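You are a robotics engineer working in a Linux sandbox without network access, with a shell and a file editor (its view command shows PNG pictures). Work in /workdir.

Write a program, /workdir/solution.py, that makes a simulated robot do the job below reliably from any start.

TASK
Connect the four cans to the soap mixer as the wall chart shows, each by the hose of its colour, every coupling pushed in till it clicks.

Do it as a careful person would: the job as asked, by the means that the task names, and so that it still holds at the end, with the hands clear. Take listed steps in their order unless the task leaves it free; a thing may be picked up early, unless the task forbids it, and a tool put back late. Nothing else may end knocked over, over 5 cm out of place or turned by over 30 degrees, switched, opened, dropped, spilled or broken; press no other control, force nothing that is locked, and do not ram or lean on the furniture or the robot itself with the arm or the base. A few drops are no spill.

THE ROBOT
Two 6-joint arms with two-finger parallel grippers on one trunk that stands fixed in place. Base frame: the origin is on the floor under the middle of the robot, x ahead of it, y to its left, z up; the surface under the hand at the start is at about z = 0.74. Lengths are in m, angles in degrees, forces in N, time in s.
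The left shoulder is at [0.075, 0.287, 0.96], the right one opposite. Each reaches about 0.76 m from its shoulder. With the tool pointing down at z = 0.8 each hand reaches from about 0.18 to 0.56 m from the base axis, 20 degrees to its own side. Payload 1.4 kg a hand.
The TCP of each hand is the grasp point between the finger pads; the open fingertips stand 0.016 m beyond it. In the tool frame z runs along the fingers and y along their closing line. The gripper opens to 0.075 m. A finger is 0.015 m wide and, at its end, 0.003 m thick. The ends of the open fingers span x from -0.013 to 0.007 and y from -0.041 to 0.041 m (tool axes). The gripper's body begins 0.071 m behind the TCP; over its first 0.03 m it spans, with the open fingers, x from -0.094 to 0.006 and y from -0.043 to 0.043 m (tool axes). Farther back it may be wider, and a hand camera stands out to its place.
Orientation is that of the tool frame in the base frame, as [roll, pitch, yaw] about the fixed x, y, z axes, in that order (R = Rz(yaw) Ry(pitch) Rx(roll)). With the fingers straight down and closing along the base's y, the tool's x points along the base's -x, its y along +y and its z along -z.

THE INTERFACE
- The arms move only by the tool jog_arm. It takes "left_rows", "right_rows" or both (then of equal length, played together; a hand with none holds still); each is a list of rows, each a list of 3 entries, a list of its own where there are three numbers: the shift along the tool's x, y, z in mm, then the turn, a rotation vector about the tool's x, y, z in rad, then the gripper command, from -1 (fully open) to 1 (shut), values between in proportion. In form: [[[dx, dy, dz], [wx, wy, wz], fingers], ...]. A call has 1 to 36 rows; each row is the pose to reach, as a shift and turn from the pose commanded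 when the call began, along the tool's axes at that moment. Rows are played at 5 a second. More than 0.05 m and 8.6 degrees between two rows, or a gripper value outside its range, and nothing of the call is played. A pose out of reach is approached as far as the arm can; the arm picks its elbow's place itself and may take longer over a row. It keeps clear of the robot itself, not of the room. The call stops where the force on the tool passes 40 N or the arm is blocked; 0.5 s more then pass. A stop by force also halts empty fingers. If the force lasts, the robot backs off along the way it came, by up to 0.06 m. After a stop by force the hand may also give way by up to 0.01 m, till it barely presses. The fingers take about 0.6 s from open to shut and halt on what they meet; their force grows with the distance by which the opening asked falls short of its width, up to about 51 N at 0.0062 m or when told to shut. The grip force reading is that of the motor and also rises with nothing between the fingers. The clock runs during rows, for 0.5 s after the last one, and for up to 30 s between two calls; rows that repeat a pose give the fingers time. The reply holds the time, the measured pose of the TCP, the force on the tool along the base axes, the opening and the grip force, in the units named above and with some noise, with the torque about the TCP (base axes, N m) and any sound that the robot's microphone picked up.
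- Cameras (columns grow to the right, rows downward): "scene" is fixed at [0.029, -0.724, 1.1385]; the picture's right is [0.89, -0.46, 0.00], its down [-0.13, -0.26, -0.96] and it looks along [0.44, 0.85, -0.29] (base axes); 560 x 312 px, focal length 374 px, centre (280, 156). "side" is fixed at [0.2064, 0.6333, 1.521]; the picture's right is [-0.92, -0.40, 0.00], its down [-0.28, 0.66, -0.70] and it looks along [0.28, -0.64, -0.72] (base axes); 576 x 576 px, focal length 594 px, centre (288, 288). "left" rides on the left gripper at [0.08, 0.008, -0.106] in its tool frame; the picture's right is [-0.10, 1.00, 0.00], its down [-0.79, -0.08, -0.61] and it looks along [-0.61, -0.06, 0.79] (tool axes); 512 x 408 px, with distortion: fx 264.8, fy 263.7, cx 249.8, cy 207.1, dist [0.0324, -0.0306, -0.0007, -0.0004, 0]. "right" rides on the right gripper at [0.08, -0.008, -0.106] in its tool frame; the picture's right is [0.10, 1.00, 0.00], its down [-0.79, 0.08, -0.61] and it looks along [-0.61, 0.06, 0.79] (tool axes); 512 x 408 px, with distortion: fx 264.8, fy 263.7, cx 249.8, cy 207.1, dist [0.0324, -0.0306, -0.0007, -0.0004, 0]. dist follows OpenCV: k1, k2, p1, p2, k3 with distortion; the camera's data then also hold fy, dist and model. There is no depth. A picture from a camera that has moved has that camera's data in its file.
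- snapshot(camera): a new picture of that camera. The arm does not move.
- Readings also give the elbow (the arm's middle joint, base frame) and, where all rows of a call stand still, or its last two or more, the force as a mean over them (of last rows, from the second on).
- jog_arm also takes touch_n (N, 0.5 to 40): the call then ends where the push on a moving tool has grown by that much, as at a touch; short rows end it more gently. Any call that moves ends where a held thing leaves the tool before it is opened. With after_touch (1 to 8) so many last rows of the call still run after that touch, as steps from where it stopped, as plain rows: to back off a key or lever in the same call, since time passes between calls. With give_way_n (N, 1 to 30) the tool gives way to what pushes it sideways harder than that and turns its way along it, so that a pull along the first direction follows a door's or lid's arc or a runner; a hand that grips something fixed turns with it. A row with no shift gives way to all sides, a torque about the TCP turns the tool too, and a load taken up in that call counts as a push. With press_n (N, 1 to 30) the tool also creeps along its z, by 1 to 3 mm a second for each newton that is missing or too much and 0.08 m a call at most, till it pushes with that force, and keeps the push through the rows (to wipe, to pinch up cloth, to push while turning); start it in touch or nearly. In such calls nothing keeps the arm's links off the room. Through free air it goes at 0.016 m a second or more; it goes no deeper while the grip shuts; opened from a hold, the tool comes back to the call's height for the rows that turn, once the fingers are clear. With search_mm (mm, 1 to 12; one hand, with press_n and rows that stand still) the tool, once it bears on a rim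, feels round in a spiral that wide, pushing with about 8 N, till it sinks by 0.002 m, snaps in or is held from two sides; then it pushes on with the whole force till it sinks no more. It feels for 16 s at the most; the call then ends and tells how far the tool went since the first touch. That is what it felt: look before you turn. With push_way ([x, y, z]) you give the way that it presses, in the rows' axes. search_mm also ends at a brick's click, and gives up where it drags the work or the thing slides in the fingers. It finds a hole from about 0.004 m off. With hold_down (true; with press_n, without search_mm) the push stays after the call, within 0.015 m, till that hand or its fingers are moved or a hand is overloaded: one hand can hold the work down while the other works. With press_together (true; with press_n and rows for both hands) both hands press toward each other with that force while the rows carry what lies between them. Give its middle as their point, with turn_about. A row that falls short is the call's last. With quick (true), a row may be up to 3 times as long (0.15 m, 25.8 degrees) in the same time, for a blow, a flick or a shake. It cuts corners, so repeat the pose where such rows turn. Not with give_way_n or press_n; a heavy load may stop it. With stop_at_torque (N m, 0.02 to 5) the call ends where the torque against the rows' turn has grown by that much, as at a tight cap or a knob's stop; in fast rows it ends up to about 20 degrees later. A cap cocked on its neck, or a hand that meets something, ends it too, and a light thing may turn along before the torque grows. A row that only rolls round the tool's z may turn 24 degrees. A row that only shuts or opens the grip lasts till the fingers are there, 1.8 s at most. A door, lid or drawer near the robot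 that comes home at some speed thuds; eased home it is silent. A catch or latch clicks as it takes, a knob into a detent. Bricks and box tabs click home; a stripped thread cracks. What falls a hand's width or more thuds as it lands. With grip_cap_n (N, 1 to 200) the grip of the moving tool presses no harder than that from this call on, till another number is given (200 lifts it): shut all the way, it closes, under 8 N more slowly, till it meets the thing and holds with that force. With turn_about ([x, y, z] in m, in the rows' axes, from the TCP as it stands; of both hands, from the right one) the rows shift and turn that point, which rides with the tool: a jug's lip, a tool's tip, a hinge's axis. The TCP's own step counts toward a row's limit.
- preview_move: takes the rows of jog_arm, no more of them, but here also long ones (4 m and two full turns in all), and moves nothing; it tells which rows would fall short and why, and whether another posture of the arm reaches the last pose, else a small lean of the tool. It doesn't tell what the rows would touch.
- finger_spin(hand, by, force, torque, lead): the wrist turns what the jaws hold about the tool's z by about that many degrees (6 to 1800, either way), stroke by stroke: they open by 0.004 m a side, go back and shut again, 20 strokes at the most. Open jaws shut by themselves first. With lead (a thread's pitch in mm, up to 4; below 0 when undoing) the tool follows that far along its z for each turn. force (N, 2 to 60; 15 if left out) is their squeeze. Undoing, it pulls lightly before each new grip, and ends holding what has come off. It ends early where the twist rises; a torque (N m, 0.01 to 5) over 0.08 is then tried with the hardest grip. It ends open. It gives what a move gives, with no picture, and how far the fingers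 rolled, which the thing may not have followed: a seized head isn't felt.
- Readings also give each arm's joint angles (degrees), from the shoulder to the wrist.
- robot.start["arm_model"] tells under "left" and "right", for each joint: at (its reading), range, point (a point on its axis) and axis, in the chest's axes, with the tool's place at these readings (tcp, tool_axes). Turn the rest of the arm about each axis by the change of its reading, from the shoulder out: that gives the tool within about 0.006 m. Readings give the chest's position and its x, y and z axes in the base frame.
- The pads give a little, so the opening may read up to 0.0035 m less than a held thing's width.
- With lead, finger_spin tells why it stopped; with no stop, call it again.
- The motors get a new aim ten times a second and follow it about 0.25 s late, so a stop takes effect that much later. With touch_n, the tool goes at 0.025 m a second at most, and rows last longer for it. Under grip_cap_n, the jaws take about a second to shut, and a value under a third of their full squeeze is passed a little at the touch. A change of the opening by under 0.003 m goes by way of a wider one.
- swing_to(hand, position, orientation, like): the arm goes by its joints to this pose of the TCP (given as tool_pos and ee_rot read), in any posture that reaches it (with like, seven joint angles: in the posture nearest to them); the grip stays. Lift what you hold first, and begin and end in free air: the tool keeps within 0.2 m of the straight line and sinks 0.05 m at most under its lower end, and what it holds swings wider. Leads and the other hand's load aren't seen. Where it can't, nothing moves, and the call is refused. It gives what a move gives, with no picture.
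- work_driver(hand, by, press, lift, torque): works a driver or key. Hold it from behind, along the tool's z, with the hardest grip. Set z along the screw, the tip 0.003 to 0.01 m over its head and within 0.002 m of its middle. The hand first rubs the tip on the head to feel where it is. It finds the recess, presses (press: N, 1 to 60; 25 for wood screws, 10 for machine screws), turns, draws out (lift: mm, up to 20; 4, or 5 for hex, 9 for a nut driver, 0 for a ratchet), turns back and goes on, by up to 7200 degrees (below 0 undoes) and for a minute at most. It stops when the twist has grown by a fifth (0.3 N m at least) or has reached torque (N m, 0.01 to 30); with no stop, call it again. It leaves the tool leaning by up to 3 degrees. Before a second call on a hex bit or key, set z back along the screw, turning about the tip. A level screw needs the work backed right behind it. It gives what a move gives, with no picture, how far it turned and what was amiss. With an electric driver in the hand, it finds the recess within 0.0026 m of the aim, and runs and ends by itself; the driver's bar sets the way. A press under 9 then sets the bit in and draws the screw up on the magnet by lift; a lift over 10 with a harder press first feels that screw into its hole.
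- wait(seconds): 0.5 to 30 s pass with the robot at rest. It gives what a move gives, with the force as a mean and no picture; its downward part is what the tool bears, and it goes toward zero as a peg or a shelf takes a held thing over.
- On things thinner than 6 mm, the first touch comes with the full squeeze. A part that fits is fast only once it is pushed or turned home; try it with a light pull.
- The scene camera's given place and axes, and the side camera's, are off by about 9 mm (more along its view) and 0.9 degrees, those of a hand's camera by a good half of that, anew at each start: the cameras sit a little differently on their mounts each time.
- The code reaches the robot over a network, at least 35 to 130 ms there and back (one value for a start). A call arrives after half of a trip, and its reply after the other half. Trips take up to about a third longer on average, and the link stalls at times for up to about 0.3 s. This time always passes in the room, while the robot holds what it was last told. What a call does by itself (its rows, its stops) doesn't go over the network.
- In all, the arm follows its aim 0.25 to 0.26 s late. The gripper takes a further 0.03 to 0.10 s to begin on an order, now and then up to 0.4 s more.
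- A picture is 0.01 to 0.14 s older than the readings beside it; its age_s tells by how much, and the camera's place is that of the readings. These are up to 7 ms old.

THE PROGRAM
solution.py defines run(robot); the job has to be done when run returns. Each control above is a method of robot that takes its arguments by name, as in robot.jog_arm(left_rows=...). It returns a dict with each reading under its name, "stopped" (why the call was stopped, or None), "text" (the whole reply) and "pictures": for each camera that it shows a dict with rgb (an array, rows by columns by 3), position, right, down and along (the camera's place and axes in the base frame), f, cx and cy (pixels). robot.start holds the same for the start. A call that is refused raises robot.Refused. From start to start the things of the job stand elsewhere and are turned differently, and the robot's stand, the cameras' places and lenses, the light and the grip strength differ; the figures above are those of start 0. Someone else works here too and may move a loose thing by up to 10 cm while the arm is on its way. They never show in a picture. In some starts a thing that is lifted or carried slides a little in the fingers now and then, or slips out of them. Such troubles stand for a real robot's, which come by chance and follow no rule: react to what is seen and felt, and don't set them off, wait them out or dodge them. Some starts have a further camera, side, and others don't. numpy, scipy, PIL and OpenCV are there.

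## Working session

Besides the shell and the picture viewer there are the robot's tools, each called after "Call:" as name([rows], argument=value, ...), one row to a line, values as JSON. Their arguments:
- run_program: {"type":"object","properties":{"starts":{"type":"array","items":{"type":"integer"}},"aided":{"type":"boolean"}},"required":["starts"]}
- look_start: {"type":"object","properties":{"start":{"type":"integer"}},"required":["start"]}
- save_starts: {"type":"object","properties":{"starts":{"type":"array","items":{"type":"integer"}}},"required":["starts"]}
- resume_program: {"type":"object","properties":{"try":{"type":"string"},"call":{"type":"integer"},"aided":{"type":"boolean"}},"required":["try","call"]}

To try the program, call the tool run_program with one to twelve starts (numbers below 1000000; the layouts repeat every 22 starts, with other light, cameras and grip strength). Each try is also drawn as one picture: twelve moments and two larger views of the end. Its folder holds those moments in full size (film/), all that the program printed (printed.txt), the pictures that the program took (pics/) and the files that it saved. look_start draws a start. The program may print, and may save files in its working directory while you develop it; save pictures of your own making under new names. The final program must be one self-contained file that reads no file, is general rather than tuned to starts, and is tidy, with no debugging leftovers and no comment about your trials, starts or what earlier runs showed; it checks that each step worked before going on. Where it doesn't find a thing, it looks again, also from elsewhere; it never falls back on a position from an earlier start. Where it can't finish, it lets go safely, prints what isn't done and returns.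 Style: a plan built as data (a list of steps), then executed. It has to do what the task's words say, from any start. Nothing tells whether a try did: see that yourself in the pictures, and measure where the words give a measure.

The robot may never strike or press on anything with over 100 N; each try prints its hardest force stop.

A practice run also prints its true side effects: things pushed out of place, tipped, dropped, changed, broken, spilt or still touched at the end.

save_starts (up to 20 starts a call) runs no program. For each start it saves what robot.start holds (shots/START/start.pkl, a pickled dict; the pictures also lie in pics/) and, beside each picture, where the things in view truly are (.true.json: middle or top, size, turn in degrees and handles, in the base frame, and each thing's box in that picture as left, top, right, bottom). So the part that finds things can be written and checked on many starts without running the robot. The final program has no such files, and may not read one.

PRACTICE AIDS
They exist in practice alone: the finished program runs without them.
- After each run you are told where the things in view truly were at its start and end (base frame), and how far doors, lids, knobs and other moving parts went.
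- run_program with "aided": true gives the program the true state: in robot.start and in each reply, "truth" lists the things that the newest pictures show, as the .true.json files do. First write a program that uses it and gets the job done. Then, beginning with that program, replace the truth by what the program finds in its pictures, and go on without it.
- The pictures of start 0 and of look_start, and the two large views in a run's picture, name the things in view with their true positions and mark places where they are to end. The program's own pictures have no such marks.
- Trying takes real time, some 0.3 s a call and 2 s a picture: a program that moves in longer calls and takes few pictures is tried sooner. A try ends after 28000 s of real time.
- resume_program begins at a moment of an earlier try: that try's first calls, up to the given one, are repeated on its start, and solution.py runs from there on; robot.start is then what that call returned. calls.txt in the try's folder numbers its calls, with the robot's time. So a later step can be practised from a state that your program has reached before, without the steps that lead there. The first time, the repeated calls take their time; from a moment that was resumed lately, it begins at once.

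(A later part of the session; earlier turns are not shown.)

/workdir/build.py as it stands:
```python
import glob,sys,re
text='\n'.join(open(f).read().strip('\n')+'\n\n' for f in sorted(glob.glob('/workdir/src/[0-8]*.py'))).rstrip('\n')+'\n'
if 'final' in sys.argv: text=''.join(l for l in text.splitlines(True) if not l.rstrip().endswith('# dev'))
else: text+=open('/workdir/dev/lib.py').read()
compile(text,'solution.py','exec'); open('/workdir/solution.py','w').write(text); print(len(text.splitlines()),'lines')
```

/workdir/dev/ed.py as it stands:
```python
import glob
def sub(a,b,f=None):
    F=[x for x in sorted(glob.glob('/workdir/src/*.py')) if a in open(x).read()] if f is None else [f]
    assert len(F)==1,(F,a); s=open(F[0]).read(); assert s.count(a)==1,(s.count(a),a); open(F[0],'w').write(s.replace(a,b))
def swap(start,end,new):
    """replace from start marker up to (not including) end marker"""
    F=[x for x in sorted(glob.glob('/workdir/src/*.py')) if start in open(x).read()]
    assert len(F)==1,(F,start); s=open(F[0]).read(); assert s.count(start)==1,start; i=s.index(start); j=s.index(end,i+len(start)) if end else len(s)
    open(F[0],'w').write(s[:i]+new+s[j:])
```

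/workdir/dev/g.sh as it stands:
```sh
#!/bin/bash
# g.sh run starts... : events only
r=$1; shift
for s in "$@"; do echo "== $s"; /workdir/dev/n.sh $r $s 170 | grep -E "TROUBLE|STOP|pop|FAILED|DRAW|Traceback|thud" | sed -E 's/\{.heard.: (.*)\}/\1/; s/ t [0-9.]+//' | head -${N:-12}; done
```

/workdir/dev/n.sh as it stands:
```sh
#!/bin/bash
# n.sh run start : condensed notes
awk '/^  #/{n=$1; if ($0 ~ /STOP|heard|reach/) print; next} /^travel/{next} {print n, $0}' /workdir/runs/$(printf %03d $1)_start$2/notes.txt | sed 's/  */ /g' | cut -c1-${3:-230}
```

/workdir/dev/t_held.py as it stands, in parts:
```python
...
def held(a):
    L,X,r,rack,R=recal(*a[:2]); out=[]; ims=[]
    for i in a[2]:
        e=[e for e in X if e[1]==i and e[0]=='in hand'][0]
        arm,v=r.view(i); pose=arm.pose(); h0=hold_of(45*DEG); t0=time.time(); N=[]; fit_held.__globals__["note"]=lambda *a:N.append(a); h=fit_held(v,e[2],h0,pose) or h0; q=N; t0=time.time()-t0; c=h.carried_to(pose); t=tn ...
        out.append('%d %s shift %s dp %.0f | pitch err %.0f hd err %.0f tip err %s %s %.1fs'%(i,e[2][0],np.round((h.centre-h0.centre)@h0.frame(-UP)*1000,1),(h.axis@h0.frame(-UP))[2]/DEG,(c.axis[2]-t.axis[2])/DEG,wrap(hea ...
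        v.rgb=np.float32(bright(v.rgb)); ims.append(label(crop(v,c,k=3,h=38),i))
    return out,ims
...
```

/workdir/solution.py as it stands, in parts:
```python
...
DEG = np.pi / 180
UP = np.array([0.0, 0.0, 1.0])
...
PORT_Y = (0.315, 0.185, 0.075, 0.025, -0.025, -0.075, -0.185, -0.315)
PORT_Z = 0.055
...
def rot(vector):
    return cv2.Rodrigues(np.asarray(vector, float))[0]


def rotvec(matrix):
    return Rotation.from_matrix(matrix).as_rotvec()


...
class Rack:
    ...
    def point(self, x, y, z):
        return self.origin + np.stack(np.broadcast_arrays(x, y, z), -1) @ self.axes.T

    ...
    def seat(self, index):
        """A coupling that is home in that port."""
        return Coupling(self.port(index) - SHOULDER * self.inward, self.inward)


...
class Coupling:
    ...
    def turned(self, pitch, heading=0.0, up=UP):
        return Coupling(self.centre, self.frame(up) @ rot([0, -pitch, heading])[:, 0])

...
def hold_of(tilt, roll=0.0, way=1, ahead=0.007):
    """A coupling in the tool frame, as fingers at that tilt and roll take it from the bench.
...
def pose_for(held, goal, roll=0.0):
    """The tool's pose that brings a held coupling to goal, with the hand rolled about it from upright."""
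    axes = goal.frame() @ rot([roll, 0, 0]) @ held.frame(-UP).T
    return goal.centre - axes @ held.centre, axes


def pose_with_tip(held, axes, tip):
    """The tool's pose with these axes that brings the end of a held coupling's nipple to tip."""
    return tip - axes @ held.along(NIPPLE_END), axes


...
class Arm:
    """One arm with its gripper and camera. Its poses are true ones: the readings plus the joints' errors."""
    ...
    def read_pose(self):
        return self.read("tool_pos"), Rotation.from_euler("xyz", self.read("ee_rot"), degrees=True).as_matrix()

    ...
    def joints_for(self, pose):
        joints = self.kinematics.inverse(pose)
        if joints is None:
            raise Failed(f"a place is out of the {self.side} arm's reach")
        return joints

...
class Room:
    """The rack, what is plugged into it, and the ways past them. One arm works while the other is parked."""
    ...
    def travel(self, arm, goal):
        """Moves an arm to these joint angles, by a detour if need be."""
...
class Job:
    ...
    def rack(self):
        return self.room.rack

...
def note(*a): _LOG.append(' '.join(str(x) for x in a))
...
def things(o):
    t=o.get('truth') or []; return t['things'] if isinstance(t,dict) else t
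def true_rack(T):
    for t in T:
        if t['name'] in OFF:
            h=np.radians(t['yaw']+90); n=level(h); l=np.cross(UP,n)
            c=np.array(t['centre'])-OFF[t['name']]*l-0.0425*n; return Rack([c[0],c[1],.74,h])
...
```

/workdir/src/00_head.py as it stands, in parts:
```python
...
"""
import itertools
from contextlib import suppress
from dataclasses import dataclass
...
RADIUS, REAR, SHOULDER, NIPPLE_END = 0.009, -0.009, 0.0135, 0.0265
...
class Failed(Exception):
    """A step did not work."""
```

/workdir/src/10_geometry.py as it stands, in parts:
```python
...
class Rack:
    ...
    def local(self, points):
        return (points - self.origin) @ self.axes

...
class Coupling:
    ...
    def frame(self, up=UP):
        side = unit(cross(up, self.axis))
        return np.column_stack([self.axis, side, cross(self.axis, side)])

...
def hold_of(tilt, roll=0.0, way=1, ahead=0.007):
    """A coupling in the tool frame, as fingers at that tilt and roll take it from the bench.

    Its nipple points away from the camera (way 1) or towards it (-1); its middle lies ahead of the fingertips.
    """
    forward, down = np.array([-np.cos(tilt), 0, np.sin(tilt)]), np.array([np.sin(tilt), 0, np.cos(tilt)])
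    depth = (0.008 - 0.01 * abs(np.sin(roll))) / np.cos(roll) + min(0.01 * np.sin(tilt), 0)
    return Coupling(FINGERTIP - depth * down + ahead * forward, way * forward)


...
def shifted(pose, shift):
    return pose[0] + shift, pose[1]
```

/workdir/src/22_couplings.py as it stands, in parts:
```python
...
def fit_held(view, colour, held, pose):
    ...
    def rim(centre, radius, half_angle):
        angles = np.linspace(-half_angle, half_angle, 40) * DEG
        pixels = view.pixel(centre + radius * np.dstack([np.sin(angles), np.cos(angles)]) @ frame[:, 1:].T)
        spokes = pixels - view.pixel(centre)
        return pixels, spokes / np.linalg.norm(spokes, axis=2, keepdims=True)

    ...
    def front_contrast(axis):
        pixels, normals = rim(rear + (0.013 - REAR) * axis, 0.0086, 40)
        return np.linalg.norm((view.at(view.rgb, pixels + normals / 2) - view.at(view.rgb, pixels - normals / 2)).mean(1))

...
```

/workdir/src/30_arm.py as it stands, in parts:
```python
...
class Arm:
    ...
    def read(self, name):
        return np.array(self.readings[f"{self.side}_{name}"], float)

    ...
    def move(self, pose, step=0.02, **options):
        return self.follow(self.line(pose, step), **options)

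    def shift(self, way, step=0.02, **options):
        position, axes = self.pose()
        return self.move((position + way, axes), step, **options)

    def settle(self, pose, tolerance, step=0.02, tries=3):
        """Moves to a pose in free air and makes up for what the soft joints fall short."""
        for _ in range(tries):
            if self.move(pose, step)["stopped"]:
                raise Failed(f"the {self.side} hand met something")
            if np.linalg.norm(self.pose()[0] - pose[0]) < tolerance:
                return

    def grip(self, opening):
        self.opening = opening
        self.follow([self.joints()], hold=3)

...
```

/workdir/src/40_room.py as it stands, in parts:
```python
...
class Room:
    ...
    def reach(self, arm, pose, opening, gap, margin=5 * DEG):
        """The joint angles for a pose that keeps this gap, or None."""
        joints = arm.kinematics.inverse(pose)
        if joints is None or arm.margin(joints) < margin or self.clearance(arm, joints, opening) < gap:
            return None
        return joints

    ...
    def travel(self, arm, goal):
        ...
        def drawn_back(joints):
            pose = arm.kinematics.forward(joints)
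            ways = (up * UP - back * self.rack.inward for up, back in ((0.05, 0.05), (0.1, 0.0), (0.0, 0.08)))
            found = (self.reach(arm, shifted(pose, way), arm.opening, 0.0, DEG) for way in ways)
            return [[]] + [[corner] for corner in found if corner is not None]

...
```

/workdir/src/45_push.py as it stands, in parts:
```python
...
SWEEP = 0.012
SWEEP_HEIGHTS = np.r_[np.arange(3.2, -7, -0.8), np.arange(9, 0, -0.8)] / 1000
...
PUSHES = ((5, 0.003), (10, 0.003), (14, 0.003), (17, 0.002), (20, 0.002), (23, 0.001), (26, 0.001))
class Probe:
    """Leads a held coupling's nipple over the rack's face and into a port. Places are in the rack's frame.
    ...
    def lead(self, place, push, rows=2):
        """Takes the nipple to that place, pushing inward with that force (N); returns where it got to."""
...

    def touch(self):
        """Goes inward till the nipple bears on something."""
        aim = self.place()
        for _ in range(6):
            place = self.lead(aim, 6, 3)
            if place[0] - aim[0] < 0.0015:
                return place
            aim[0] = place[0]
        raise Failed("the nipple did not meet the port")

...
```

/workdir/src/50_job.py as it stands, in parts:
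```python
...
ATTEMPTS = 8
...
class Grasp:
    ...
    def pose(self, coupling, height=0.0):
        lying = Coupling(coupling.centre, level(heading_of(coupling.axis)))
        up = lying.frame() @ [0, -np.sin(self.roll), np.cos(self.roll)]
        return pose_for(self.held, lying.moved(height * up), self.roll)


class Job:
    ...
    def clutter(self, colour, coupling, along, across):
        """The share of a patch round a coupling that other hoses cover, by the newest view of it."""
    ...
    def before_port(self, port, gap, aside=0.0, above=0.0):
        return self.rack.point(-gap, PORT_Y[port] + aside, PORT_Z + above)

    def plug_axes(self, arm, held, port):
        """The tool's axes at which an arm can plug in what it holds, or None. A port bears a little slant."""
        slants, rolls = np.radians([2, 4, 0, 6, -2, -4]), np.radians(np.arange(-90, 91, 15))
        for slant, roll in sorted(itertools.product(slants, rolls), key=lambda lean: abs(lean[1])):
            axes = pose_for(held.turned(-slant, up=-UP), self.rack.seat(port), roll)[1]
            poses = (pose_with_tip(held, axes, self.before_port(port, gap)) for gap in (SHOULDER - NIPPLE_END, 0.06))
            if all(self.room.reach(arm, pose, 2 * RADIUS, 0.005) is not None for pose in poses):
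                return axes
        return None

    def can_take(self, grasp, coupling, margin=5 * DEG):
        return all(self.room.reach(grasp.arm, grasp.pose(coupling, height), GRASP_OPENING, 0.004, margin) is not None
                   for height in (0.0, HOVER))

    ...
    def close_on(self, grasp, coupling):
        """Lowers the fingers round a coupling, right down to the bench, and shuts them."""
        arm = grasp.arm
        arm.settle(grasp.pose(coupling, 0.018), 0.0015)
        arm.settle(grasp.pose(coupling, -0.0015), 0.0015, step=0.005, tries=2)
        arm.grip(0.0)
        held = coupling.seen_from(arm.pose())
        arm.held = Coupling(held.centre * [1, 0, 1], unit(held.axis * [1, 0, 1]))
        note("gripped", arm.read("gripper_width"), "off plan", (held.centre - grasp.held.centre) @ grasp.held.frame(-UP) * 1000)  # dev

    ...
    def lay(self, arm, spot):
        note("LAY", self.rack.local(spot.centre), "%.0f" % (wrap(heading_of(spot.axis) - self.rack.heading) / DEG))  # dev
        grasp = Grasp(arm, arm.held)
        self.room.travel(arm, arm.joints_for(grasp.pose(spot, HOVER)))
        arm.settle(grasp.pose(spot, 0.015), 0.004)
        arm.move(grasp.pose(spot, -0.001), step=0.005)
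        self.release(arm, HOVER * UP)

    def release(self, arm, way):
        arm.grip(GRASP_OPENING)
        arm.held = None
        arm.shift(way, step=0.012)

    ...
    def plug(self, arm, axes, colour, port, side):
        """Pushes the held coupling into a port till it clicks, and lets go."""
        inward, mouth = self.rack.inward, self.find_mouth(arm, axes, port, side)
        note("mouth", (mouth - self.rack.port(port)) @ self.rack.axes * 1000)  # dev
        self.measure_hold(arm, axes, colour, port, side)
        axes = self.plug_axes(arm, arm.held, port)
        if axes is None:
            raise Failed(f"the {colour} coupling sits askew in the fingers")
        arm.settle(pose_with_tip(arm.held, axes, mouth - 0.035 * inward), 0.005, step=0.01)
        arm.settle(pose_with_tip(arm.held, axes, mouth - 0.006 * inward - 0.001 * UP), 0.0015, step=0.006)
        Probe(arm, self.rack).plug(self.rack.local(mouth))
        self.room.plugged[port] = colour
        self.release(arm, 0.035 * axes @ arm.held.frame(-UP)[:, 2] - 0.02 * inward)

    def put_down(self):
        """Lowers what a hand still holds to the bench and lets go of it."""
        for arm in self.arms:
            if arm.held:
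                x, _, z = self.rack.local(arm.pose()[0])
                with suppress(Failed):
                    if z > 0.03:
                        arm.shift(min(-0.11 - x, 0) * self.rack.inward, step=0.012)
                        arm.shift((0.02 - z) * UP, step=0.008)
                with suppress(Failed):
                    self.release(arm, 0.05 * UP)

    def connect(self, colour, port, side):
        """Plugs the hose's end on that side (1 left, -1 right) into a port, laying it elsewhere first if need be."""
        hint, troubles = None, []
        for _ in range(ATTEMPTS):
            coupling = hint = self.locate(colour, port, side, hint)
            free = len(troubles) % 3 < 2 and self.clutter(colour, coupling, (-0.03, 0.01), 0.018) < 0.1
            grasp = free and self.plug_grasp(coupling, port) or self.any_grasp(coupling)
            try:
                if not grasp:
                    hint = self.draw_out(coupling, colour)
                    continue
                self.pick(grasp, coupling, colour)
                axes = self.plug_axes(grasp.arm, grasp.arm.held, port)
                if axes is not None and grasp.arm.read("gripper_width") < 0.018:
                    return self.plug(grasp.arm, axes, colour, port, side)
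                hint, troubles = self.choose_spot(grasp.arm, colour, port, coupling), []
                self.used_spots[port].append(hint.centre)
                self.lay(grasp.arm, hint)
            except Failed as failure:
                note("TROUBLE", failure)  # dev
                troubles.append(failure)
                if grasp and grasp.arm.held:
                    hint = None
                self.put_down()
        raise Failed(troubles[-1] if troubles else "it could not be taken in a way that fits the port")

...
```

View /workdir/view/a.png

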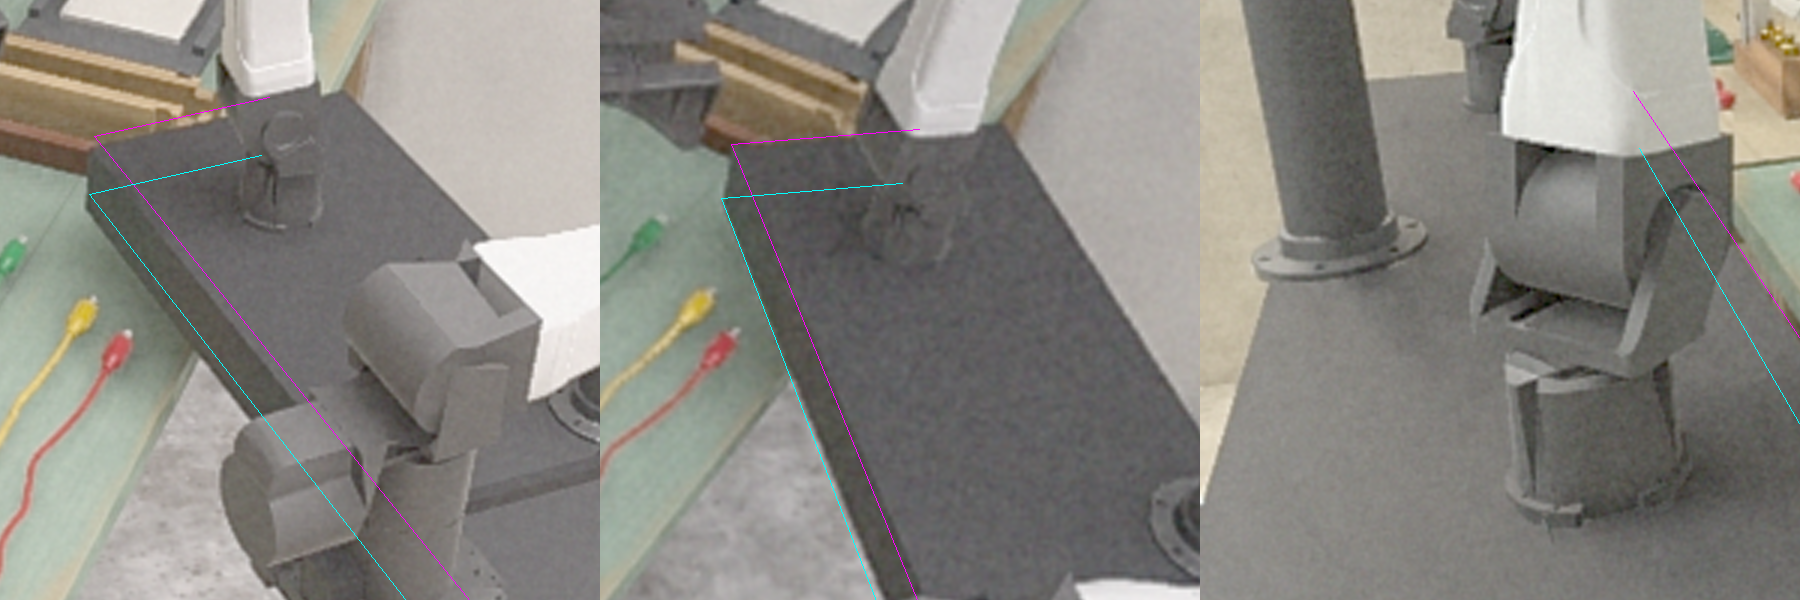

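```bash
cd /workdir && cat > dev/e5.py <<'E'

def _run(r):
    a=Arm(r,dict(r.start),'right'); rack=true_rack(things(r.start)); room=Room([a],rack); h=hold_of(45*DEG); a.opening=.017
    def P(roll,gap,above=0,yaw=0): return pose_with_tip(h,rot(yaw*DEG*UP)@pose_for(h.turned(-2*DEG,up=-UP),rack.seat(7),roll*DEG)[1],rack.point(-gap,PORT_Y[7],PORT_Z+above))
    room.travel(a,a.joints_for(P(0,.02,.1))); p0,R0=a.read_pose(); first=True
    for roll,yaw in ((0,0),(-30,0),(-45,0),(-60,0),(-75,0),(-90,0),(30,0),(60,0),(-60,-4)):
        out=[]
        for gap in (-.013,-.005,0,.005,.01,.015,.02,.03,.04):
            p,R=P(roll,gap,0,yaw); o=r.r.preview_move(right_rows=[[(1000*(p-p0)@R0).tolist(),rotvec(R0.T@R).tolist(),.5]])
            if first and gap in(-.013,.04): print({k:v for k,v in o.items() if k not in('pictures','truth') and 'left' not in k})
            note(roll,yaw,gap,o['text'][:300].replace('\n',' '))
        first=False
E
python3 build.py; cat dev/e5.py >> solution.py
```

```text
1536 lines
```

Call:
run_program(starts=[8], aided=true)

```text
start 8: the program ran to its end; ended at 11 s after 82 calls; force stops 0; side effects: none; picture: runs/013_start8/film.png
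truly, at the start (base frame, m): yellow hose middle [0.387, -0.175, 0.744]; yellow coupling middle [0.573, 0.001, 0.749], turned -47.0 degrees; yellow coupling middle [0.201, -0.352, 0.749], turned 133.0 degrees; blue hose middle [0.519, -0.229, 0.744]; blue coupling middle [0.695, -0.043, 0.749], turned -44.0 degrees; blue coupling middle [0.342, -0.414, 0.749], turned 136.0 degrees; red hose middle [0.377, -0.121, 0.744]; red coupling middle [0.561, 0.058, 0.749], turned -46.0 degrees; red coupling middle [0.194, -0.3, 0.749], turned 134.0 degrees; green hose middle [0.403, -0.268, 0.744]; green coupling middle [0.585, -0.087, 0.749], turned -45.0 degrees; green coupling middle [0.221, -0.449, 0.749], turned 135.0 degrees; colour can middle [0.422, -0.479, 0.83], turned -135.0 degrees; scent can middle [0.33, -0.571, 0.83], turned -135.0 degrees; soap mixer middle [0.553, -0.348, 0.826], turned -135.0 degrees; yoke middle [0.127, -0.573, 0.755], turned -135.0 degrees
truly, at the end (base frame, m): yellow hose middle [0.387, -0.175, 0.744]; yellow coupling middle [0.573, 0.001, 0.749], turned -47.0 degrees; yellow coupling middle [0.201, -0.352, 0.749], turned 133.0 degrees; blue hose middle [0.519, -0.229, 0.744]; blue coupling middle [0.695, -0.043, 0.749], turned -44.0 degrees; blue coupling middle [0.342, -0.414, 0.749], turned 136.0 degrees; red hose middle [0.377, -0.121, 0.744]; red coupling middle [0.561, 0.058, 0.749], turned -46.0 degrees; red coupling middle [0.194, -0.3, 0.749], turned 134.0 degrees; green hose middle [0.403, -0.268, 0.744]; green coupling middle [0.585, -0.087, 0.749], turned -45.0 degrees; green coupling middle [0.221, -0.449, 0.749], turned 135.0 degrees; scent can middle [0.33, -0.571, 0.83], turned -135.0 degrees; colour can middle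 [0.422, -0.479, 0.83], turned -135.0 degrees; yoke middle [0.127, -0.573, 0.755], turned -135.0 degrees; mould side middle [0.099, -0.615, 0.768], turned 135.0 degrees
{'stopped': None, 'text': "right hand would fall short: row 1 (row 1: the arm would meet the robot's body; short by 0.053 m and 0.0 degrees; no clear posture reaches the last pose from here; it does with the tool turned by [-7.0, 7.0, -11.0] degrees about the base axes)", 'right hand would fall short': "row 1 (row 1: the arm would meet the robot's body; short by 0.053 m and 0.0 degrees; no clear posture reaches the last pose from here; it does with the tool turned by [-7.0, 7.0, -11.0] degrees about the base axes)"}
{'stopped': None, 'text': "right hand would fall short: row 1 (row 1: the arm would meet the robot's body; short by 0.053 m and 0.0 degrees; no clear posture reaches the last pose from here; it does with the tool turned by [-14.0, 15.0, -22.0] degrees about the base axes)", 'right hand would fall short': "row 1 (row 1: the arm would meet the robot's body; short by 0.053 m and 0.0 degrees; no clear posture reaches the last pose from here; it does with the tool turned by [-14.0, 15.0, -22.0] degrees about the base axes)"}
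calls 2 snaps 0 troubles 0 pops 0 lays 0 cpu 1
```

```bash
cd /workdir && sed -n '3,14p' runs/013_start8/notes.txt | cut -c1-260
```

```text
0 0 -0.013 right hand would fall short: row 1 (row 1: the arm would meet the robot's body; short by 0.053 m and 0.0 degrees; no clear posture reaches the last pose from here; it does with the tool turned by [-7.0, 7.0, -11.0] degrees about the base axes)
0 0 -0.005 right hand would fall short: row 1 (row 1: the arm would meet the robot's body; short by 0.052 m and 0.0 degrees; no clear posture reaches the last pose from here; it does with the tool turned by [-7.0, 7.0, -11.0] degrees about the base axes)
0 0 0 right hand would fall short: row 1 (row 1: the arm would meet the robot's body; short by 0.052 m and 0.0 degrees; no clear posture reaches the last pose from here; it does with the tool turned by [-7.0, 7.0, -11.0] degrees about the base axes)
0 0 0.005 right hand would fall short: row 1 (row 1: the arm would meet the robot's body; short by 0.051 m and 0.0 degrees; no clear posture reaches the last pose from here; it does with the tool turned by [-7.0, 7.0, -11.0] degrees about the base axes)
0 0 0.01 right hand would fall short: row 1 (row 1: the arm would meet the robot's body; short by 0.052 m and 0.0 degrees; no clear posture reaches the last pose from here; it does with the tool turned by [-14.0, 15.0, -22.0] degrees about the base axes)
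0 0 0.015 right hand would fall short: row 1 (row 1: the arm would meet the robot's body; short by 0.052 m and 0.0 degrees; no clear posture reaches the last pose from here; it does with the tool turned by [-14.0, 15.0, -22.0] degrees about the base axes)
0 0 0.02 right hand would fall short: row 1 (row 1: the arm would meet the robot's body; short by 0.052 m and 0.0 degrees; no clear posture reaches the last pose from here; it does with the tool turned by [-14.0, 15.0, -22.0] degrees about the base axes)
0 0 0.03 right hand would fall short: row 1 (row 1: the arm would meet the robot's body; short by 0.052 m and 0.0 degrees; no clear posture reaches the last pose from here; it does with the tool turned by [-14.0, 15.0, -22.0] degrees about the base axes)
0 0 0.04 right hand would fall short: row 1 (row 1: the arm would meet the robot's body; short by 0.053 m and 0.0 degrees; no clear posture reaches the last pose from here; it does with the tool turned by [-14.0, 15.0, -22.0] degrees about the base axes)
-30 0 -0.013 right hand would fall short: row 1 (row 1: the arm would meet the robot's body; short by 0.054 m and 14.0 degrees; another posture of the arm reaches the last pose)
-30 0 -0.005 right hand would fall short: row 1 (row 1: the arm would meet the robot's body; short by 0.053 m and 14.0 degrees; no clear posture reaches the last pose from here; it does with the tool turned by [-11.0, 3.0, -10.0] degrees about the base axes)
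-30 0 0 right hand would fall short: row 1 (row 1: the arm would meet the robot's body; short by 0.053 m and 14.0 degrees; no clear posture reaches the last pose from here; it does with the tool turned by [-11.0, 3.0, -10.0] degrees about the base axes)
```

```bash
cd /workdir && sed -n '3,$p' runs/013_start8/notes.txt | awk '{k=$1" "$2; s=($0~/no clear posture/)?"x":(($0~/another posture/)?"o":(($0~/fall short/)?"?":"O")); a[k]=a[k]" "$3":"s} END{for(k in a) print k, a[k]}' | sort -n; grep -v "fall short" runs/013_start8/notes.txt | tail -2
```

```text
-90 0  -0.013:x -0.005:x 0:x 0.005:x 0.01:x 0.015:x 0.02:x 0.03:x 0.04:x
-75 0  -0.013:o -0.005:o 0:o 0.005:o 0.01:o 0.015:x 0.02:x 0.03:x 0.04:x
-60 -4  -0.013:O -0.005:o 0:o 0.005:o 0.01:o 0.015:o 0.02:x 0.03:x 0.04:x
-60 0  -0.013:o -0.005:o 0:o 0.005:x 0.01:x 0.015:x 0.02:x 0.03:x 0.04:x
-45 0  -0.013:o -0.005:o 0:x 0.005:x 0.01:x 0.015:x 0.02:x 0.03:x 0.04:x
-30 0  -0.013:o -0.005:x 0:x 0.005:x 0.01:x 0.015:x 0.02:x 0.03:x 0.04:x
0 0  -0.013:x -0.005:x 0:x 0.005:x 0.01:x 0.015:x 0.02:x 0.03:x 0.04:x
30 0  -0.013:x -0.005:x 0:x 0.005:x 0.01:x 0.015:x 0.02:x 0.03:x 0.04:x
60 0  -0.013:x -0.005:x 0:x 0.005:x 0.01:x 0.015:x 0.02:x 0.03:x 0.04:x
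  #1 r 12 [  57.8 -142.9  125.1]  t 3.1 [0.2578, -0.4987, 0.9033] F [2.4, -2.4, 0.8] w 0.0172  
-60 -4 -0.013 every row is in reach
```

```bash
cd /workdir/dev && python3 - <<'E'
from ed import *
swap("    def touch(self):",None,'''    def creep(self, push, limit):
        """Follows a light push or pull till the nipple is held up or has passed that depth; returns its place."""
        aim = self.place()
        for _ in range(8):
            place = self.lead(aim, push, 3)
            if abs(place[0] - aim[0]) < 0.0015 or (place[0] - limit) * push > 0:
                break
            aim[0] = place[0]
        return place

    def catches(self, mouth):
        """Yields the places where the nipple sinks in: at once, or as it sweeps over the port, ever lower."""
        face, last = self.creep(6, 0.007), None
        if face[0] > 0.005:
            yield face
        for number, height in enumerate(SWEEP_HEIGHTS):
            place = self.lead((face[0], mouth[1] + SWEEP * (-1) ** number, mouth[2] + height), 3, 6)
            if last is not None and abs(place[1] - last[1]) < 0.75 * SWEEP:
                yield (place + last) / 2
                place = None
            last = place

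    def push_home(self, hole):
        """Pushes ever harder till the coupling clicks or proves to stand beside the hole, then eases off."""
        depth = hole[0]
        for push, deeper in PUSHES:
            depth = self.lead((depth + deeper, *hole[1:]), push)[0]
            if self.clicked or push > 12 and depth < 0.008:
                break
        self.lead((depth - 0.003, *hole[1:]), 0, 4)

    def plug(self, mouth):
        """Plugs the coupling in; tells whether it clicked. One that did not is drawn out again, if it comes."""
        for hole in itertools.islice(self.catches(mouth), 3):
            self.push_home(hole)
            if self.clicked:
                return True
        self.creep(-5, -0.008)
        return False
''')
sub("""        Probe(arm, self.rack).plug(self.rack.local(mouth))
        self.room.plugged[port] = colour
        self.release(arm, 0.035 * axes @ arm.held.frame(-UP)[:, 2] - 0.02 * inward)
""","""        probe = Probe(arm, self.rack)
        clicked = probe.plug(self.rack.local(mouth))
        if clicked or probe.place()[0] > 0.002:
            self.release(arm, 0.035 * axes @ arm.held.frame(-UP)[:, 2] - 0.02 * inward)
        if not clicked:
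            raise Failed(f"the {colour} coupling did not click")
        self.room.plugged[port] = colour
""")
sub("""        if clicked or probe.place()[0] > 0.002:
            self.release(arm, 0.035 * axes @ arm.held.frame(-UP)[:, 2] - 0.02 * inward)
        if not clicked:
            raise Failed(f"the {colour} coupling did not click")
        self.room.plugged[port] = colour
""","""        if clicked:
            self.room.plugged[port] = colour
        if clicked or probe.place()[0] > 0.002:
            self.release(arm, 0.035 * axes @ arm.held.frame(-UP)[:, 2] - 0.02 * inward)
        if not clicked:
            raise Failed(f"the {colour} coupling did not click")
""")
sub("rim(rear + (0.013 - REAR) * axis, 0.0086, 40)","rim(rear + (0.013 - REAR) * axis, 0.0093, 40)")
swap("    def plug_axes(self","    def can_take",'''    def plug_axes(self, arm, held, port, most_slant=4, most_roll=None):
        """The tool's axes at which an arm can plug in what it holds, or None. A port bears a little slant."""
        most_roll = self.roll_limit(port) if most_roll is None else most_roll
        rolls = sorted(range(-most_roll, most_roll + 1, 15), key=abs)
        for roll, slant in itertools.product(rolls, (2, 4, 0, 6, -2, 8, -4)):
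            axes = pose_for(held.turned(-slant * DEG, up=-UP), self.rack.seat(port), roll * DEG)[1]
            poses = (pose_with_tip(held, axes, self.before_port(port, gap)) for gap in (SHOULDER - NIPPLE_END, 0.06))
            if abs(slant - 2) <= most_slant - 2 and all(self.room.reach(arm, pose, 2 * RADIUS, 0.005) is not None for pose in poses):
                return axes
        return None

    @functools.cache
    def roll_limit(self, port):
        """How far (degrees) a hand may be rolled at that port: a little, unless neither arm reaches it so."""
        return next((roll + 15 for roll in range(0, 76, 15) for arm in self.arms
                     if self.plug_axes(arm, hold_of(47 * DEG, ahead=0.0105), port, most_roll=roll) is not None), 90)

''')
sub("import itertools\n","import functools\nimport itertools\n")
sub("""        axes = self.plug_axes(arm, arm.held, port)
        if axes is None:""","""        axes = self.plug_axes(arm, arm.held, port, most_slant=8)
        if axes is None:""")
sub("axes = self.plug_axes(grasp.arm, grasp.arm.held, port)","axes = self.plug_axes(grasp.arm, grasp.arm.held, port, most_slant=6)")
sub("self.clutter(colour, coupling, (-0.03, 0.01), 0.018) < 0.1","(attempt % 2 or self.clutter(colour, coupling, (-0.016, 0.003), 0.018) < 0.1)")
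sub("for _ in range(ATTEMPTS):","for attempt in range(ATTEMPTS):")
sub("depth = (0.008 - 0.01 * abs(np.sin(roll))) / np.cos(roll) + min(0.01 * np.sin(tilt), 0)",
    "lowest = 0.0075 if tilt > 40 * DEG or roll else 0.006\n    depth = (lowest - 0.01 * abs(np.sin(roll))) / np.cos(roll) + min(0.01 * np.sin(tilt), 0)")
sub("""        arm.settle(grasp.pose(coupling, -0.0015), 0.0015, step=0.005, tries=2)
""","""        arm.lower(grasp.pose(coupling))
""")
sub("round a coupling, right down to the bench, and shuts them","round a coupling and shuts them")
sub("        arm.move(grasp.pose(spot, -0.001), step=0.005)\n","        arm.lower(grasp.pose(spot, 0.003))\n")
sub("arm.shift((0.02 - z) * UP, step=0.008)","arm.lower(shifted(arm.pose(), (0.025 - z) * UP))")
sub("""    def grip(self, opening):""",'''    def lower(self, pose):
        """Goes slowly down to a pose just over the bench, and eases off where the bench comes sooner."""
        force = self.read("wrist_force")[2]
        self.move(pose, 0.005)
        if self.pose()[0][2] > pose[0][2] + 0.0015 and self.read("wrist_force")[2] < force + 5:
            self.move(pose)
        for _ in range(3):
            if self.read("wrist_force")[2] > force + 8:
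                self.shift(0.0012 * UP)

    def grip(self, opening):''')
sub("((0.05, 0.05), (0.1, 0.0), (0.0, 0.08))","((0.05, 0.05), (0.1, 0.0), (0.0, 0.08), (0.17, 0.05))")
E
python3 t_plan.py | cut -c1-120; cd ..; python3 build.py
```

```text
0 0 0 0 0 0 0 -15 .|. 15 0 0 0 0 0 0|y:l0/0|y:L45/0|b:l-15/0|b:L47/8|r:R45/0|r:L47/0|g:L45/0|g:r0/0 0.2
1 0 0 0 0 0 0 0 0|. . 15 0 0 0 0 0|y:L45/0|y:L45/0|b:l0/-16|b:L45/0|r:L45/0|r:L45/0|g:L45/0|g:L45/8 0.1
2 0 0 0 0 0 0 0 .|. . 0 0 0 0 0 0|y:L45/0|y:L45/0|b:l-15/0|b:L45/0|r:L45/0|r:L45/0|g:R45/0|g:R45/0 0.1
3 0 0 0 0 0 0 -15 .|. 15 0 0 0 0 0 0|y:l0/0|y:L45/0|b:r30/-8|b:r-15/0|r:L45/0|r:L45/0|g:L45/0|g:r0/0 0.2
4 0 0 0 0 0 0 0 .|. . 15 0 0 0 0 0|y:L45/0|y:L45/0|b:l0/-8|b:L45/8|r:L45/0|r:L45/0|g:L45/-8|g:r0f/0 0.1
5 0 0 0 0 0 0 0 .|. . 0 0 0 0 0 0|y:l0/0|y:L45/0|b:l0/-8|b:L45/8|r:R45/0|r:L45/0|g:L45/0|g:r0f/0 0.1
6 0 0 0 0 0 0 -15 .|. 15 0 0 0 0 0 0|y:l0/0|y:L45/0|b:l0f/-16|b:L45/8|r:R45/0|r:L45/0|g:R45/0|g:R45/0 0.1
7 0 0 0 0 0 0 0 .|. . 0 0 0 0 0 0|y:L45/0|y:L45/0|b:l0f/-16|b:r0/0|r:R45/0|r:L45/0|g:L45/0|g:r0f/0 0.1
8 . . . . . . . .|45 0 0 0 0 0 0 .|y:R47/0|y:r-15f/0|b:R47/-8|b:r0f/8|r:R45/0|r:r-15f/0|g:R45/0|g:r0/0 0.3
9 0 0 0 0 0 0 -15 .|. 15 0 0 0 0 0 0|y:l0/-16|y:r-15/0|b:l0/0|b:L45/0|r:R45/0|r:L45/0|g:R45/0|g:R45/0 0.1
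10 0 0 0 0 0 0 -15 .|. 15 0 0 0 0 0 0|y:L45/0|y:L45/0|b:l15/-8|b:r0f/8|r:R45/0|r:L47/0|g:R45/0|g:R45/0 0.1
11 0 0 0 0 0 0 . .|. 0 0 0 0 0 0 0|y:L45/0|y:L45/0|b:R45/0|b:R45/8|r:R45/0|r:r0/0|g:l30f/-8|g:r0/0 0.1
12 0 0 0 0 0 0 0 0|. . 15 0 0 0 0 0|y:L45/0|y:L45/0|b:L45/-8|b:L45/8|r:L45/0|r:L45/0|g:L45/0|g:L45/0 0.1
13 0 0 0 0 0 0 -15 .|. 15 0 0 0 0 0 0|y:l0/0|y:L45/0|b:l-15/0|b:L45/0|r:L45/0|r:L45/0|g:R45/-8|g:r0/0 0.1
14 0 0 0 0 0 0 -15 .|. 15 0 0 0 0 0 0|y:l0/0|y:L45/8|b:R45/-8|b:L47/8|r:R45/0|r:R45/0|g:R45/0|g:r0/0 0.1
15 0 0 0 0 0 0 . .|. 0 0 0 0 0 0 0|y:l0f/0|y:R45/0|b:l0/-32|b:L45/8|r:R45/0|r:r0/0|g:R45/0|g:r-15/0 0.2
16 0 0 0 0 0 0 0 .|. . 15 0 0 0 0 0|y:L45/0|y:L45/0|b:l0/-16|b:L45/0|r:L45/0|r:L45/0|g:L45/0|g:r0f/0 0.1
17 0 0 0 0 0 0 0 .|. . 0 0 0 0 0 0|y:l0/0|y:L45/0|b:l0/-16|b:L45/0|r:R45/0|r:L45/0|g:L45/0|g:NONE 0.2
19 0 0 0 0 0 0 0 .|. . 0 0 0 0 0 0|y:l30/-32|y:r0/0|b:L45/-8|b:L45/0|r:R45/0|r:L45/0|g:L45/0|g:r0/0 0.1
20 0 0 0 0 0 0 0 .|. . 0 0 0 0 0 0|y:L45/0|y:L45/0|b:l0/0|b:r0/0|r:R45/0|r:L45/0|g:l-15/0|g:r0/8 0.1
21 0 0 0 0 0 0 0 .|. . 0 0 0 0 0 0|y:l0/0|y:L45/0|b:r45/0|b:r15/16|r:R45/0|r:L45/0|g:L45/0|g:r0/0 0.2
1561 lines
```

Call:
run_program(starts=[3,4,5,6,7,9], aided=true)

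```text
start 3: the program ran to its end; ended at 606 s after 393 calls; force stops 0; side effects: none; picture: runs/014_start3/film.png
truly, at the start (base frame, m): yellow hose middle [0.299, -0.035, 0.744]; yellow coupling middle [0.294, 0.221, 0.749], turned 1.0 degrees; yellow coupling middle [0.304, -0.291, 0.749], turned -179.0 degrees; blue hose middle [0.438, -0.086, 0.744]; blue coupling middle [0.441, 0.171, 0.749], turned 8.0 degrees; blue coupling middle [0.434, -0.343, 0.749], turned -174.0 degrees; red hose middle [0.275, 0.079, 0.744]; red coupling middle [0.301, 0.335, 0.749], turned -6.0 degrees; red coupling middle [0.249, -0.176, 0.749], turned 174.0 degrees; green hose middle [0.373, 0.023, 0.744]; green coupling middle [0.386, 0.277, 0.749], turned -6.0 degrees; green coupling middle [0.381, -0.232, 0.749], turned 180.0 degrees; colour can middle [0.537, -0.19, 0.83], turned -90.0 degrees; water can middle [0.537, 0.18, 0.83], turned -90.0 degrees; soap mixer middle [0.538, -0.005, 0.826], turned -90.0 degrees; soap base can middle [0.537, 0.31, 0.83], turned -90.0 degrees
truly, at the end (base frame, m): yellow hose middle [0.368, 0.172, 0.767]; yellow coupling middle [0.482, 0.31, 0.795], turned -90.0 degrees; yellow coupling middle [0.482, 0.02, 0.795], turned -90.0 degrees; blue hose middle [0.364, 0.058, 0.764]; blue coupling middle [0.482, 0.18, 0.794], turned -89.0 degrees; blue coupling middle [0.482, -0.08, 0.795], turned -90.0 degrees; red hose middle [0.363, -0.053, 0.766]; red coupling middle [0.482, 0.07, 0.794], turned -90.0 degrees; red coupling middle [0.482, -0.189, 0.794], turned -91.0 degrees; green hose middle [0.369, -0.169, 0.763]; green coupling middle [0.481, -0.03, 0.795], turned -90.0 degrees; green coupling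 middle [0.482, -0.32, 0.795], turned -90.0 degrees; mould side middle [0.405, -0.515, 0.768], turned 180.0 degrees; yoke middle [0.395, -0.465, 0.755], turned -90.0 degrees; mould side middle [0.405, -0.565, 0.768], turned 0.0 degrees; scent can middle [0.538, -0.32, 0.83], turned -90.0 degrees
calls 394 snaps 8 troubles 0 pops 0 lays 3 cpu 34

start 4: the program ran to its end; ended at 632 s after 421 calls; force stops 0; side effects: none; picture: runs/014_start4/film.png
truly, at the start (base frame, m): yellow hose middle [0.394, 0.187, 0.744]; yellow coupling middle [0.431, 0.441, 0.749], turned -8.0 degrees; yellow coupling middle [0.357, -0.067, 0.749], turned 172.0 degrees; blue hose middle [0.486, 0.063, 0.744]; blue coupling middle [0.473, 0.319, 0.749], turned 2.0 degrees; blue coupling middle [0.501, -0.193, 0.749], turned -176.0 degrees; red hose middle [0.312, 0.129, 0.744]; red coupling middle [0.307, 0.386, 0.749], turned 1.0 degrees; red coupling middle [0.318, -0.127, 0.749], turned -179.0 degrees; green hose middle [0.447, 0.182, 0.744]; green coupling middle [0.481, 0.436, 0.749], turned -8.0 degrees; green coupling middle [0.413, -0.073, 0.749], turned 172.0 degrees; yoke middle [0.445, -0.365, 0.755], turned -90.0 degrees; mould side middle [0.455, -0.415, 0.768], turned 180.0 degrees; mould side middle [0.455, -0.465, 0.768], turned 0.0 degrees; scent can middle [0.587, -0.22, 0.83], turned -90.0 degrees
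truly, at the end (base frame, m): yellow hose middle [0.418, 0.275, 0.766]; yellow coupling middle [0.532, 0.41, 0.794], turned -89.0 degrees; yellow coupling middle [0.532, 0.12, 0.794], turned -91.0 degrees; blue hose middle [0.414, 0.157, 0.764]; blue coupling middle [0.532, 0.279, 0.794], turned -90.0 degrees; blue coupling middle [0.532, 0.02, 0.795], turned -90.0 degrees; red hose middle [0.413, 0.048, 0.766]; red coupling middle [0.532, 0.17, 0.795], turned -89.0 degrees; red coupling middle [0.532, -0.089, 0.795], turned -90.0 degrees; green hose middle [0.42, -0.071, 0.764]; green coupling middle [0.532, 0.07, 0.795], turned -90.0 degrees; green coupling middle [0.532, -0.22, 0.795], turned -90.0 degrees; mould side middle [0.455, -0.465, 0.768], turned 0.0 degrees; mould side middle [0.455, -0.415, 0.768], turned 180.0 degrees; filling spout middle [0.38, 0.677, 0.793], turned -90.0 degrees; yoke middle [0.31, -0.67, 0.755], turned 0.0 degrees
calls 422 snaps 8 troubles 0 pops 0 lays 4 cpu 33

start 5: the program ran to its end; ended at 557 s after 358 calls; force stops 0; side effects: none; picture: runs/014_start5/film.png
truly, at the start (base frame, m): yellow hose middle [0.306, 0.053, 0.744]; yellow coupling middle [0.301, 0.31, 0.749], turned 1.0 degrees; yellow coupling middle [0.312, -0.203, 0.749], turned -179.0 degrees; blue hose middle [0.41, 0.01, 0.744]; blue coupling middle [0.404, 0.267, 0.749], turned 1.0 degrees; blue coupling middle [0.416, -0.246, 0.749], turned -179.0 degrees; red hose middle [0.258, -0.023, 0.744]; red coupling middle [0.258, 0.234, 0.749], turned 0.0 degrees; red coupling middle [0.259, -0.279, 0.749], turned -180.0 degrees; green hose middle [0.373, 0.139, 0.744]; green coupling middle [0.384, 0.395, 0.749], turned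 -2.0 degrees; green coupling middle [0.362, -0.118, 0.749], turned 178.0 degrees; scent can middle [0.537, -0.27, 0.83], turned -90.0 degrees; yoke middle [0.395, -0.415, 0.755], turned -90.0 degrees; mould side middle [0.405, -0.465, 0.768], turned 180.0 degrees; colour can middle [0.537, -0.14, 0.83], turned -90.0 degrees
truly, at the end (base frame, m): yellow hose middle [0.368, 0.222, 0.765]; yellow coupling middle [0.482, 0.36, 0.795], turned -90.0 degrees; yellow coupling middle [0.482, 0.07, 0.795], turned -91.0 degrees; blue hose middle [0.364, 0.107, 0.764]; blue coupling middle [0.482, 0.23, 0.794], turned -89.0 degrees; blue coupling middle [0.482, -0.03, 0.795], turned -91.0 degrees; red hose middle [0.362, -0.002, 0.766]; red coupling middle [0.482, 0.12, 0.794], turned -90.0 degrees; red coupling middle [0.482, -0.14, 0.795], turned -91.0 degrees; green hose middle [0.369, -0.12, 0.763]; green coupling middle [0.482, 0.02, 0.794], turned -90.0 degrees; green coupling middle [0.482, -0.27, 0.795], turned -90.0 degrees; filling spout middle [0.33, 0.627, 0.793], turned -90.0 degrees; mould side middle [0.405, -0.465, 0.768], turned 180.0 degrees; mould side middle [0.405, -0.515, 0.768], turned 0.0 degrees; yoke middle [0.395, -0.415, 0.755], turned -90.0 degrees
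calls 359 snaps 8 troubles 0 pops 0 lays 1 cpu 29

start 6: the program ran to its end; ended at 698 s after 431 calls; force stops 1, the hardest at 40 N; side effects: none; picture: runs/014_start6/film.png
truly, at the start (base frame, m): yellow hose middle [0.281, 0.067, 0.744]; yellow coupling middle [0.246, 0.319, 0.749], turned 5.0 degrees; yellow coupling middle [0.316, -0.186, 0.749], turned -172.0 degrees; blue hose middle [0.433, 0.009, 0.744]; blue coupling middle [0.451, 0.265, 0.749], turned -4.0 degrees; blue coupling middle [0.414, -0.246, 0.749], turned 176.0 degrees; red hose middle [0.263, 0.023, 0.746]; red coupling middle [0.312, 0.274, 0.749], turned -7.0 degrees; red coupling middle [0.229, -0.232, 0.749], turned 174.0 degrees; green hose middle [0.356, -0.068, 0.744]; green coupling middle [0.327, 0.187, 0.749], turned 7.0 degrees; green coupling middle [0.387, -0.323, 0.749], turned -173.0 degrees; water can middle [0.537, 0.18, 0.83], turned -90.0 degrees; colour can middle [0.537, -0.19, 0.83], turned -90.0 degrees; soap mixer middle [0.538, -0.005, 0.826], turned -90.0 degrees; scent can middle [0.537, -0.32, 0.83], turned -90.0 degrees
truly, at the end (base frame, m): yellow hose middle [0.416, 0.132, 0.783]; yellow coupling middle [0.48, 0.307, 0.795], turned -87.0 degrees; yellow coupling middle [0.482, 0.02, 0.795], turned -90.0 degrees; blue hose middle [0.365, 0.058, 0.763]; blue coupling middle [0.482, 0.181, 0.795], turned -90.0 degrees; blue coupling middle [0.482, -0.08, 0.795], turned -90.0 degrees; red hose middle [0.364, -0.062, 0.765]; red coupling middle [0.482, 0.07, 0.794], turned -86.0 degrees; red coupling middle [0.482, -0.19, 0.794], turned -91.0 degrees; green hose middle [0.368, -0.17, 0.765]; green coupling middle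 [0.481, -0.03, 0.795], turned -90.0 degrees; green coupling middle [0.481, -0.32, 0.795], turned -90.0 degrees; mould side middle [0.405, -0.515, 0.768], turned 180.0 degrees; yoke middle [0.395, -0.465, 0.755], turned -90.0 degrees; mould side middle [0.405, -0.565, 0.768], turned 0.0 degrees; strainer lid middle [0.173, 0.595, 0.758], turned -90.0 degrees
calls 432 snaps 8 troubles 1 pops 0 lays 4 cpu 34

start 7: the program ran to its end; ended at 786 s after 469 calls; force stops 0; side effects: none; picture: runs/014_start7/film.png
truly, at the start (base frame, m): yellow hose middle [0.384, 0.138, 0.744]; yellow coupling middle [0.433, 0.389, 0.749], turned -5.0 degrees; yellow coupling middle [0.341, -0.116, 0.749], turned 170.0 degrees; blue hose middle [0.454, -0.037, 0.744]; blue coupling middle [0.497, 0.216, 0.749], turned -10.0 degrees; blue coupling middle [0.411, -0.29, 0.749], turned 170.0 degrees; red hose middle [0.295, 0.006, 0.744]; red coupling middle [0.294, 0.263, 0.749], turned 0.0 degrees; red coupling middle [0.297, -0.251, 0.749], turned -180.0 degrees; green hose middle [0.402, 0.172, 0.745]; green coupling middle [0.387, 0.423, 0.749], turned -7.0 degrees; green coupling middle [0.405, -0.077, 0.749], turned 166.0 degrees; water can middle [0.587, 0.23, 0.83], turned -90.0 degrees; colour can middle [0.587, -0.14, 0.83], turned -90.0 degrees; soap mixer middle [0.588, 0.045, 0.826], turned -90.0 degrees; soap base can middle [0.587, 0.36, 0.83], turned -90.0 degrees
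truly, at the end (base frame, m): yellow hose middle [0.418, 0.22, 0.765]; yellow coupling middle [0.531, 0.36, 0.794], turned -90.0 degrees; yellow coupling middle [0.532, 0.07, 0.794], turned -90.0 degrees; blue hose middle [0.415, 0.105, 0.763]; blue coupling middle [0.532, 0.23, 0.794], turned -89.0 degrees; blue coupling middle [0.532, -0.03, 0.795], turned -90.0 degrees; red hose middle [0.413, -0.002, 0.765]; red coupling middle [0.532, 0.12, 0.794], turned -89.0 degrees; red coupling middle [0.532, -0.14, 0.794], turned -90.0 degrees; green hose middle [0.418, -0.119, 0.766]; green coupling middle [0.532, 0.02, 0.795], turned -90.0 degrees; green coupling middle [0.532, -0.27, 0.795], turned -90.0 degrees; mould side middle [0.455, -0.465, 0.768], turned 180.0 degrees; mould side middle [0.455, -0.515, 0.768], turned 0.0 degrees; strainer lid middle [0.223, 0.645, 0.758], turned -90.0 degrees; yoke middle [0.445, -0.415, 0.755], turned -90.0 degrees
calls 470 snaps 8 troubles 0 pops 0 lays 3 cpu 38

start 9: the program ran to its end; ended at 772 s after 471 calls; force stops 0; side effects: none; picture: runs/014_start9/film.png
truly, at the start (base frame, m): yellow hose middle [0.439, -0.093, 0.744]; yellow coupling middle [0.442, 0.164, 0.749], turned -1.0 degrees; yellow coupling middle [0.437, -0.349, 0.749], turned 179.0 degrees; blue hose middle [0.407, 0.05, 0.744]; blue coupling middle [0.391, 0.306, 0.749], turned 4.0 degrees; blue coupling middle [0.422, -0.206, 0.749], turned -176.0 degrees; red hose middle [0.233, -0.042, 0.744]; red coupling middle [0.225, 0.215, 0.749], turned 2.0 degrees; red coupling middle [0.242, -0.298, 0.749], turned -178.0 degrees; green hose middle [0.353, -0.084, 0.744]; green coupling middle [0.356, 0.172, 0.749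], turned -1.0 degrees; green coupling middle [0.35, -0.341, 0.749], turned 179.0 degrees; colour can middle [0.537, -0.19, 0.83], turned -90.0 degrees; water can middle [0.537, 0.18, 0.83], turned -90.0 degrees; soap mixer middle [0.538, -0.005, 0.826], turned -90.0 degrees; scent can middle [0.537, -0.32, 0.83], turned -90.0 degrees
truly, at the end (base frame, m): yellow hose middle [0.367, 0.17, 0.763]; yellow coupling middle [0.481, 0.31, 0.795], turned -89.0 degrees; yellow coupling middle [0.481, 0.02, 0.795], turned -90.0 degrees; blue hose middle [0.365, 0.053, 0.764]; blue coupling middle [0.482, 0.18, 0.794], turned -89.0 degrees; blue coupling middle [0.482, -0.08, 0.795], turned -90.0 degrees; red hose middle [0.364, -0.053, 0.765]; red coupling middle [0.482, 0.07, 0.795], turned -90.0 degrees; red coupling middle [0.482, -0.19, 0.794], turned -91.0 degrees; green hose middle [0.368, -0.168, 0.766]; green coupling middle [0.482, -0.03, 0.795], turned -90.0 degrees; green coupling middle [0.481, -0.32, 0.795], turned -91.0 degrees; mould side middle [0.405, -0.515, 0.768], turned 180.0 degrees; yoke middle [0.395, -0.465, 0.755], turned -90.0 degrees; mould side middle [0.405, -0.565, 0.768], turned 0.0 degrees; scent can middle [0.538, -0.321, 0.83], turned -90.0 degrees
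calls 472 snaps 8 troubles 0 pops 0 lays 4 cpu 38
```

```bash
cd /workdir/dev; ./g.sh 14 3 4 5 6 7 9
```

```text
== 3
== 4
== 5
== 6
 #377 l 4 [ 0. -0. -0.] [0.3495, 0.2482, 0.759] F [-2.5, 1.4, 11.4] w 0.0163 STOP stopped in row 4 (left hand): the force on the tool passed its limit at 40 N (th
#378 TROUBLE the coupling is not between the left fingers
== 7
#256 FAILED no loose green coupling was found
== 9
#323 FAILED no loose green coupling was found
```

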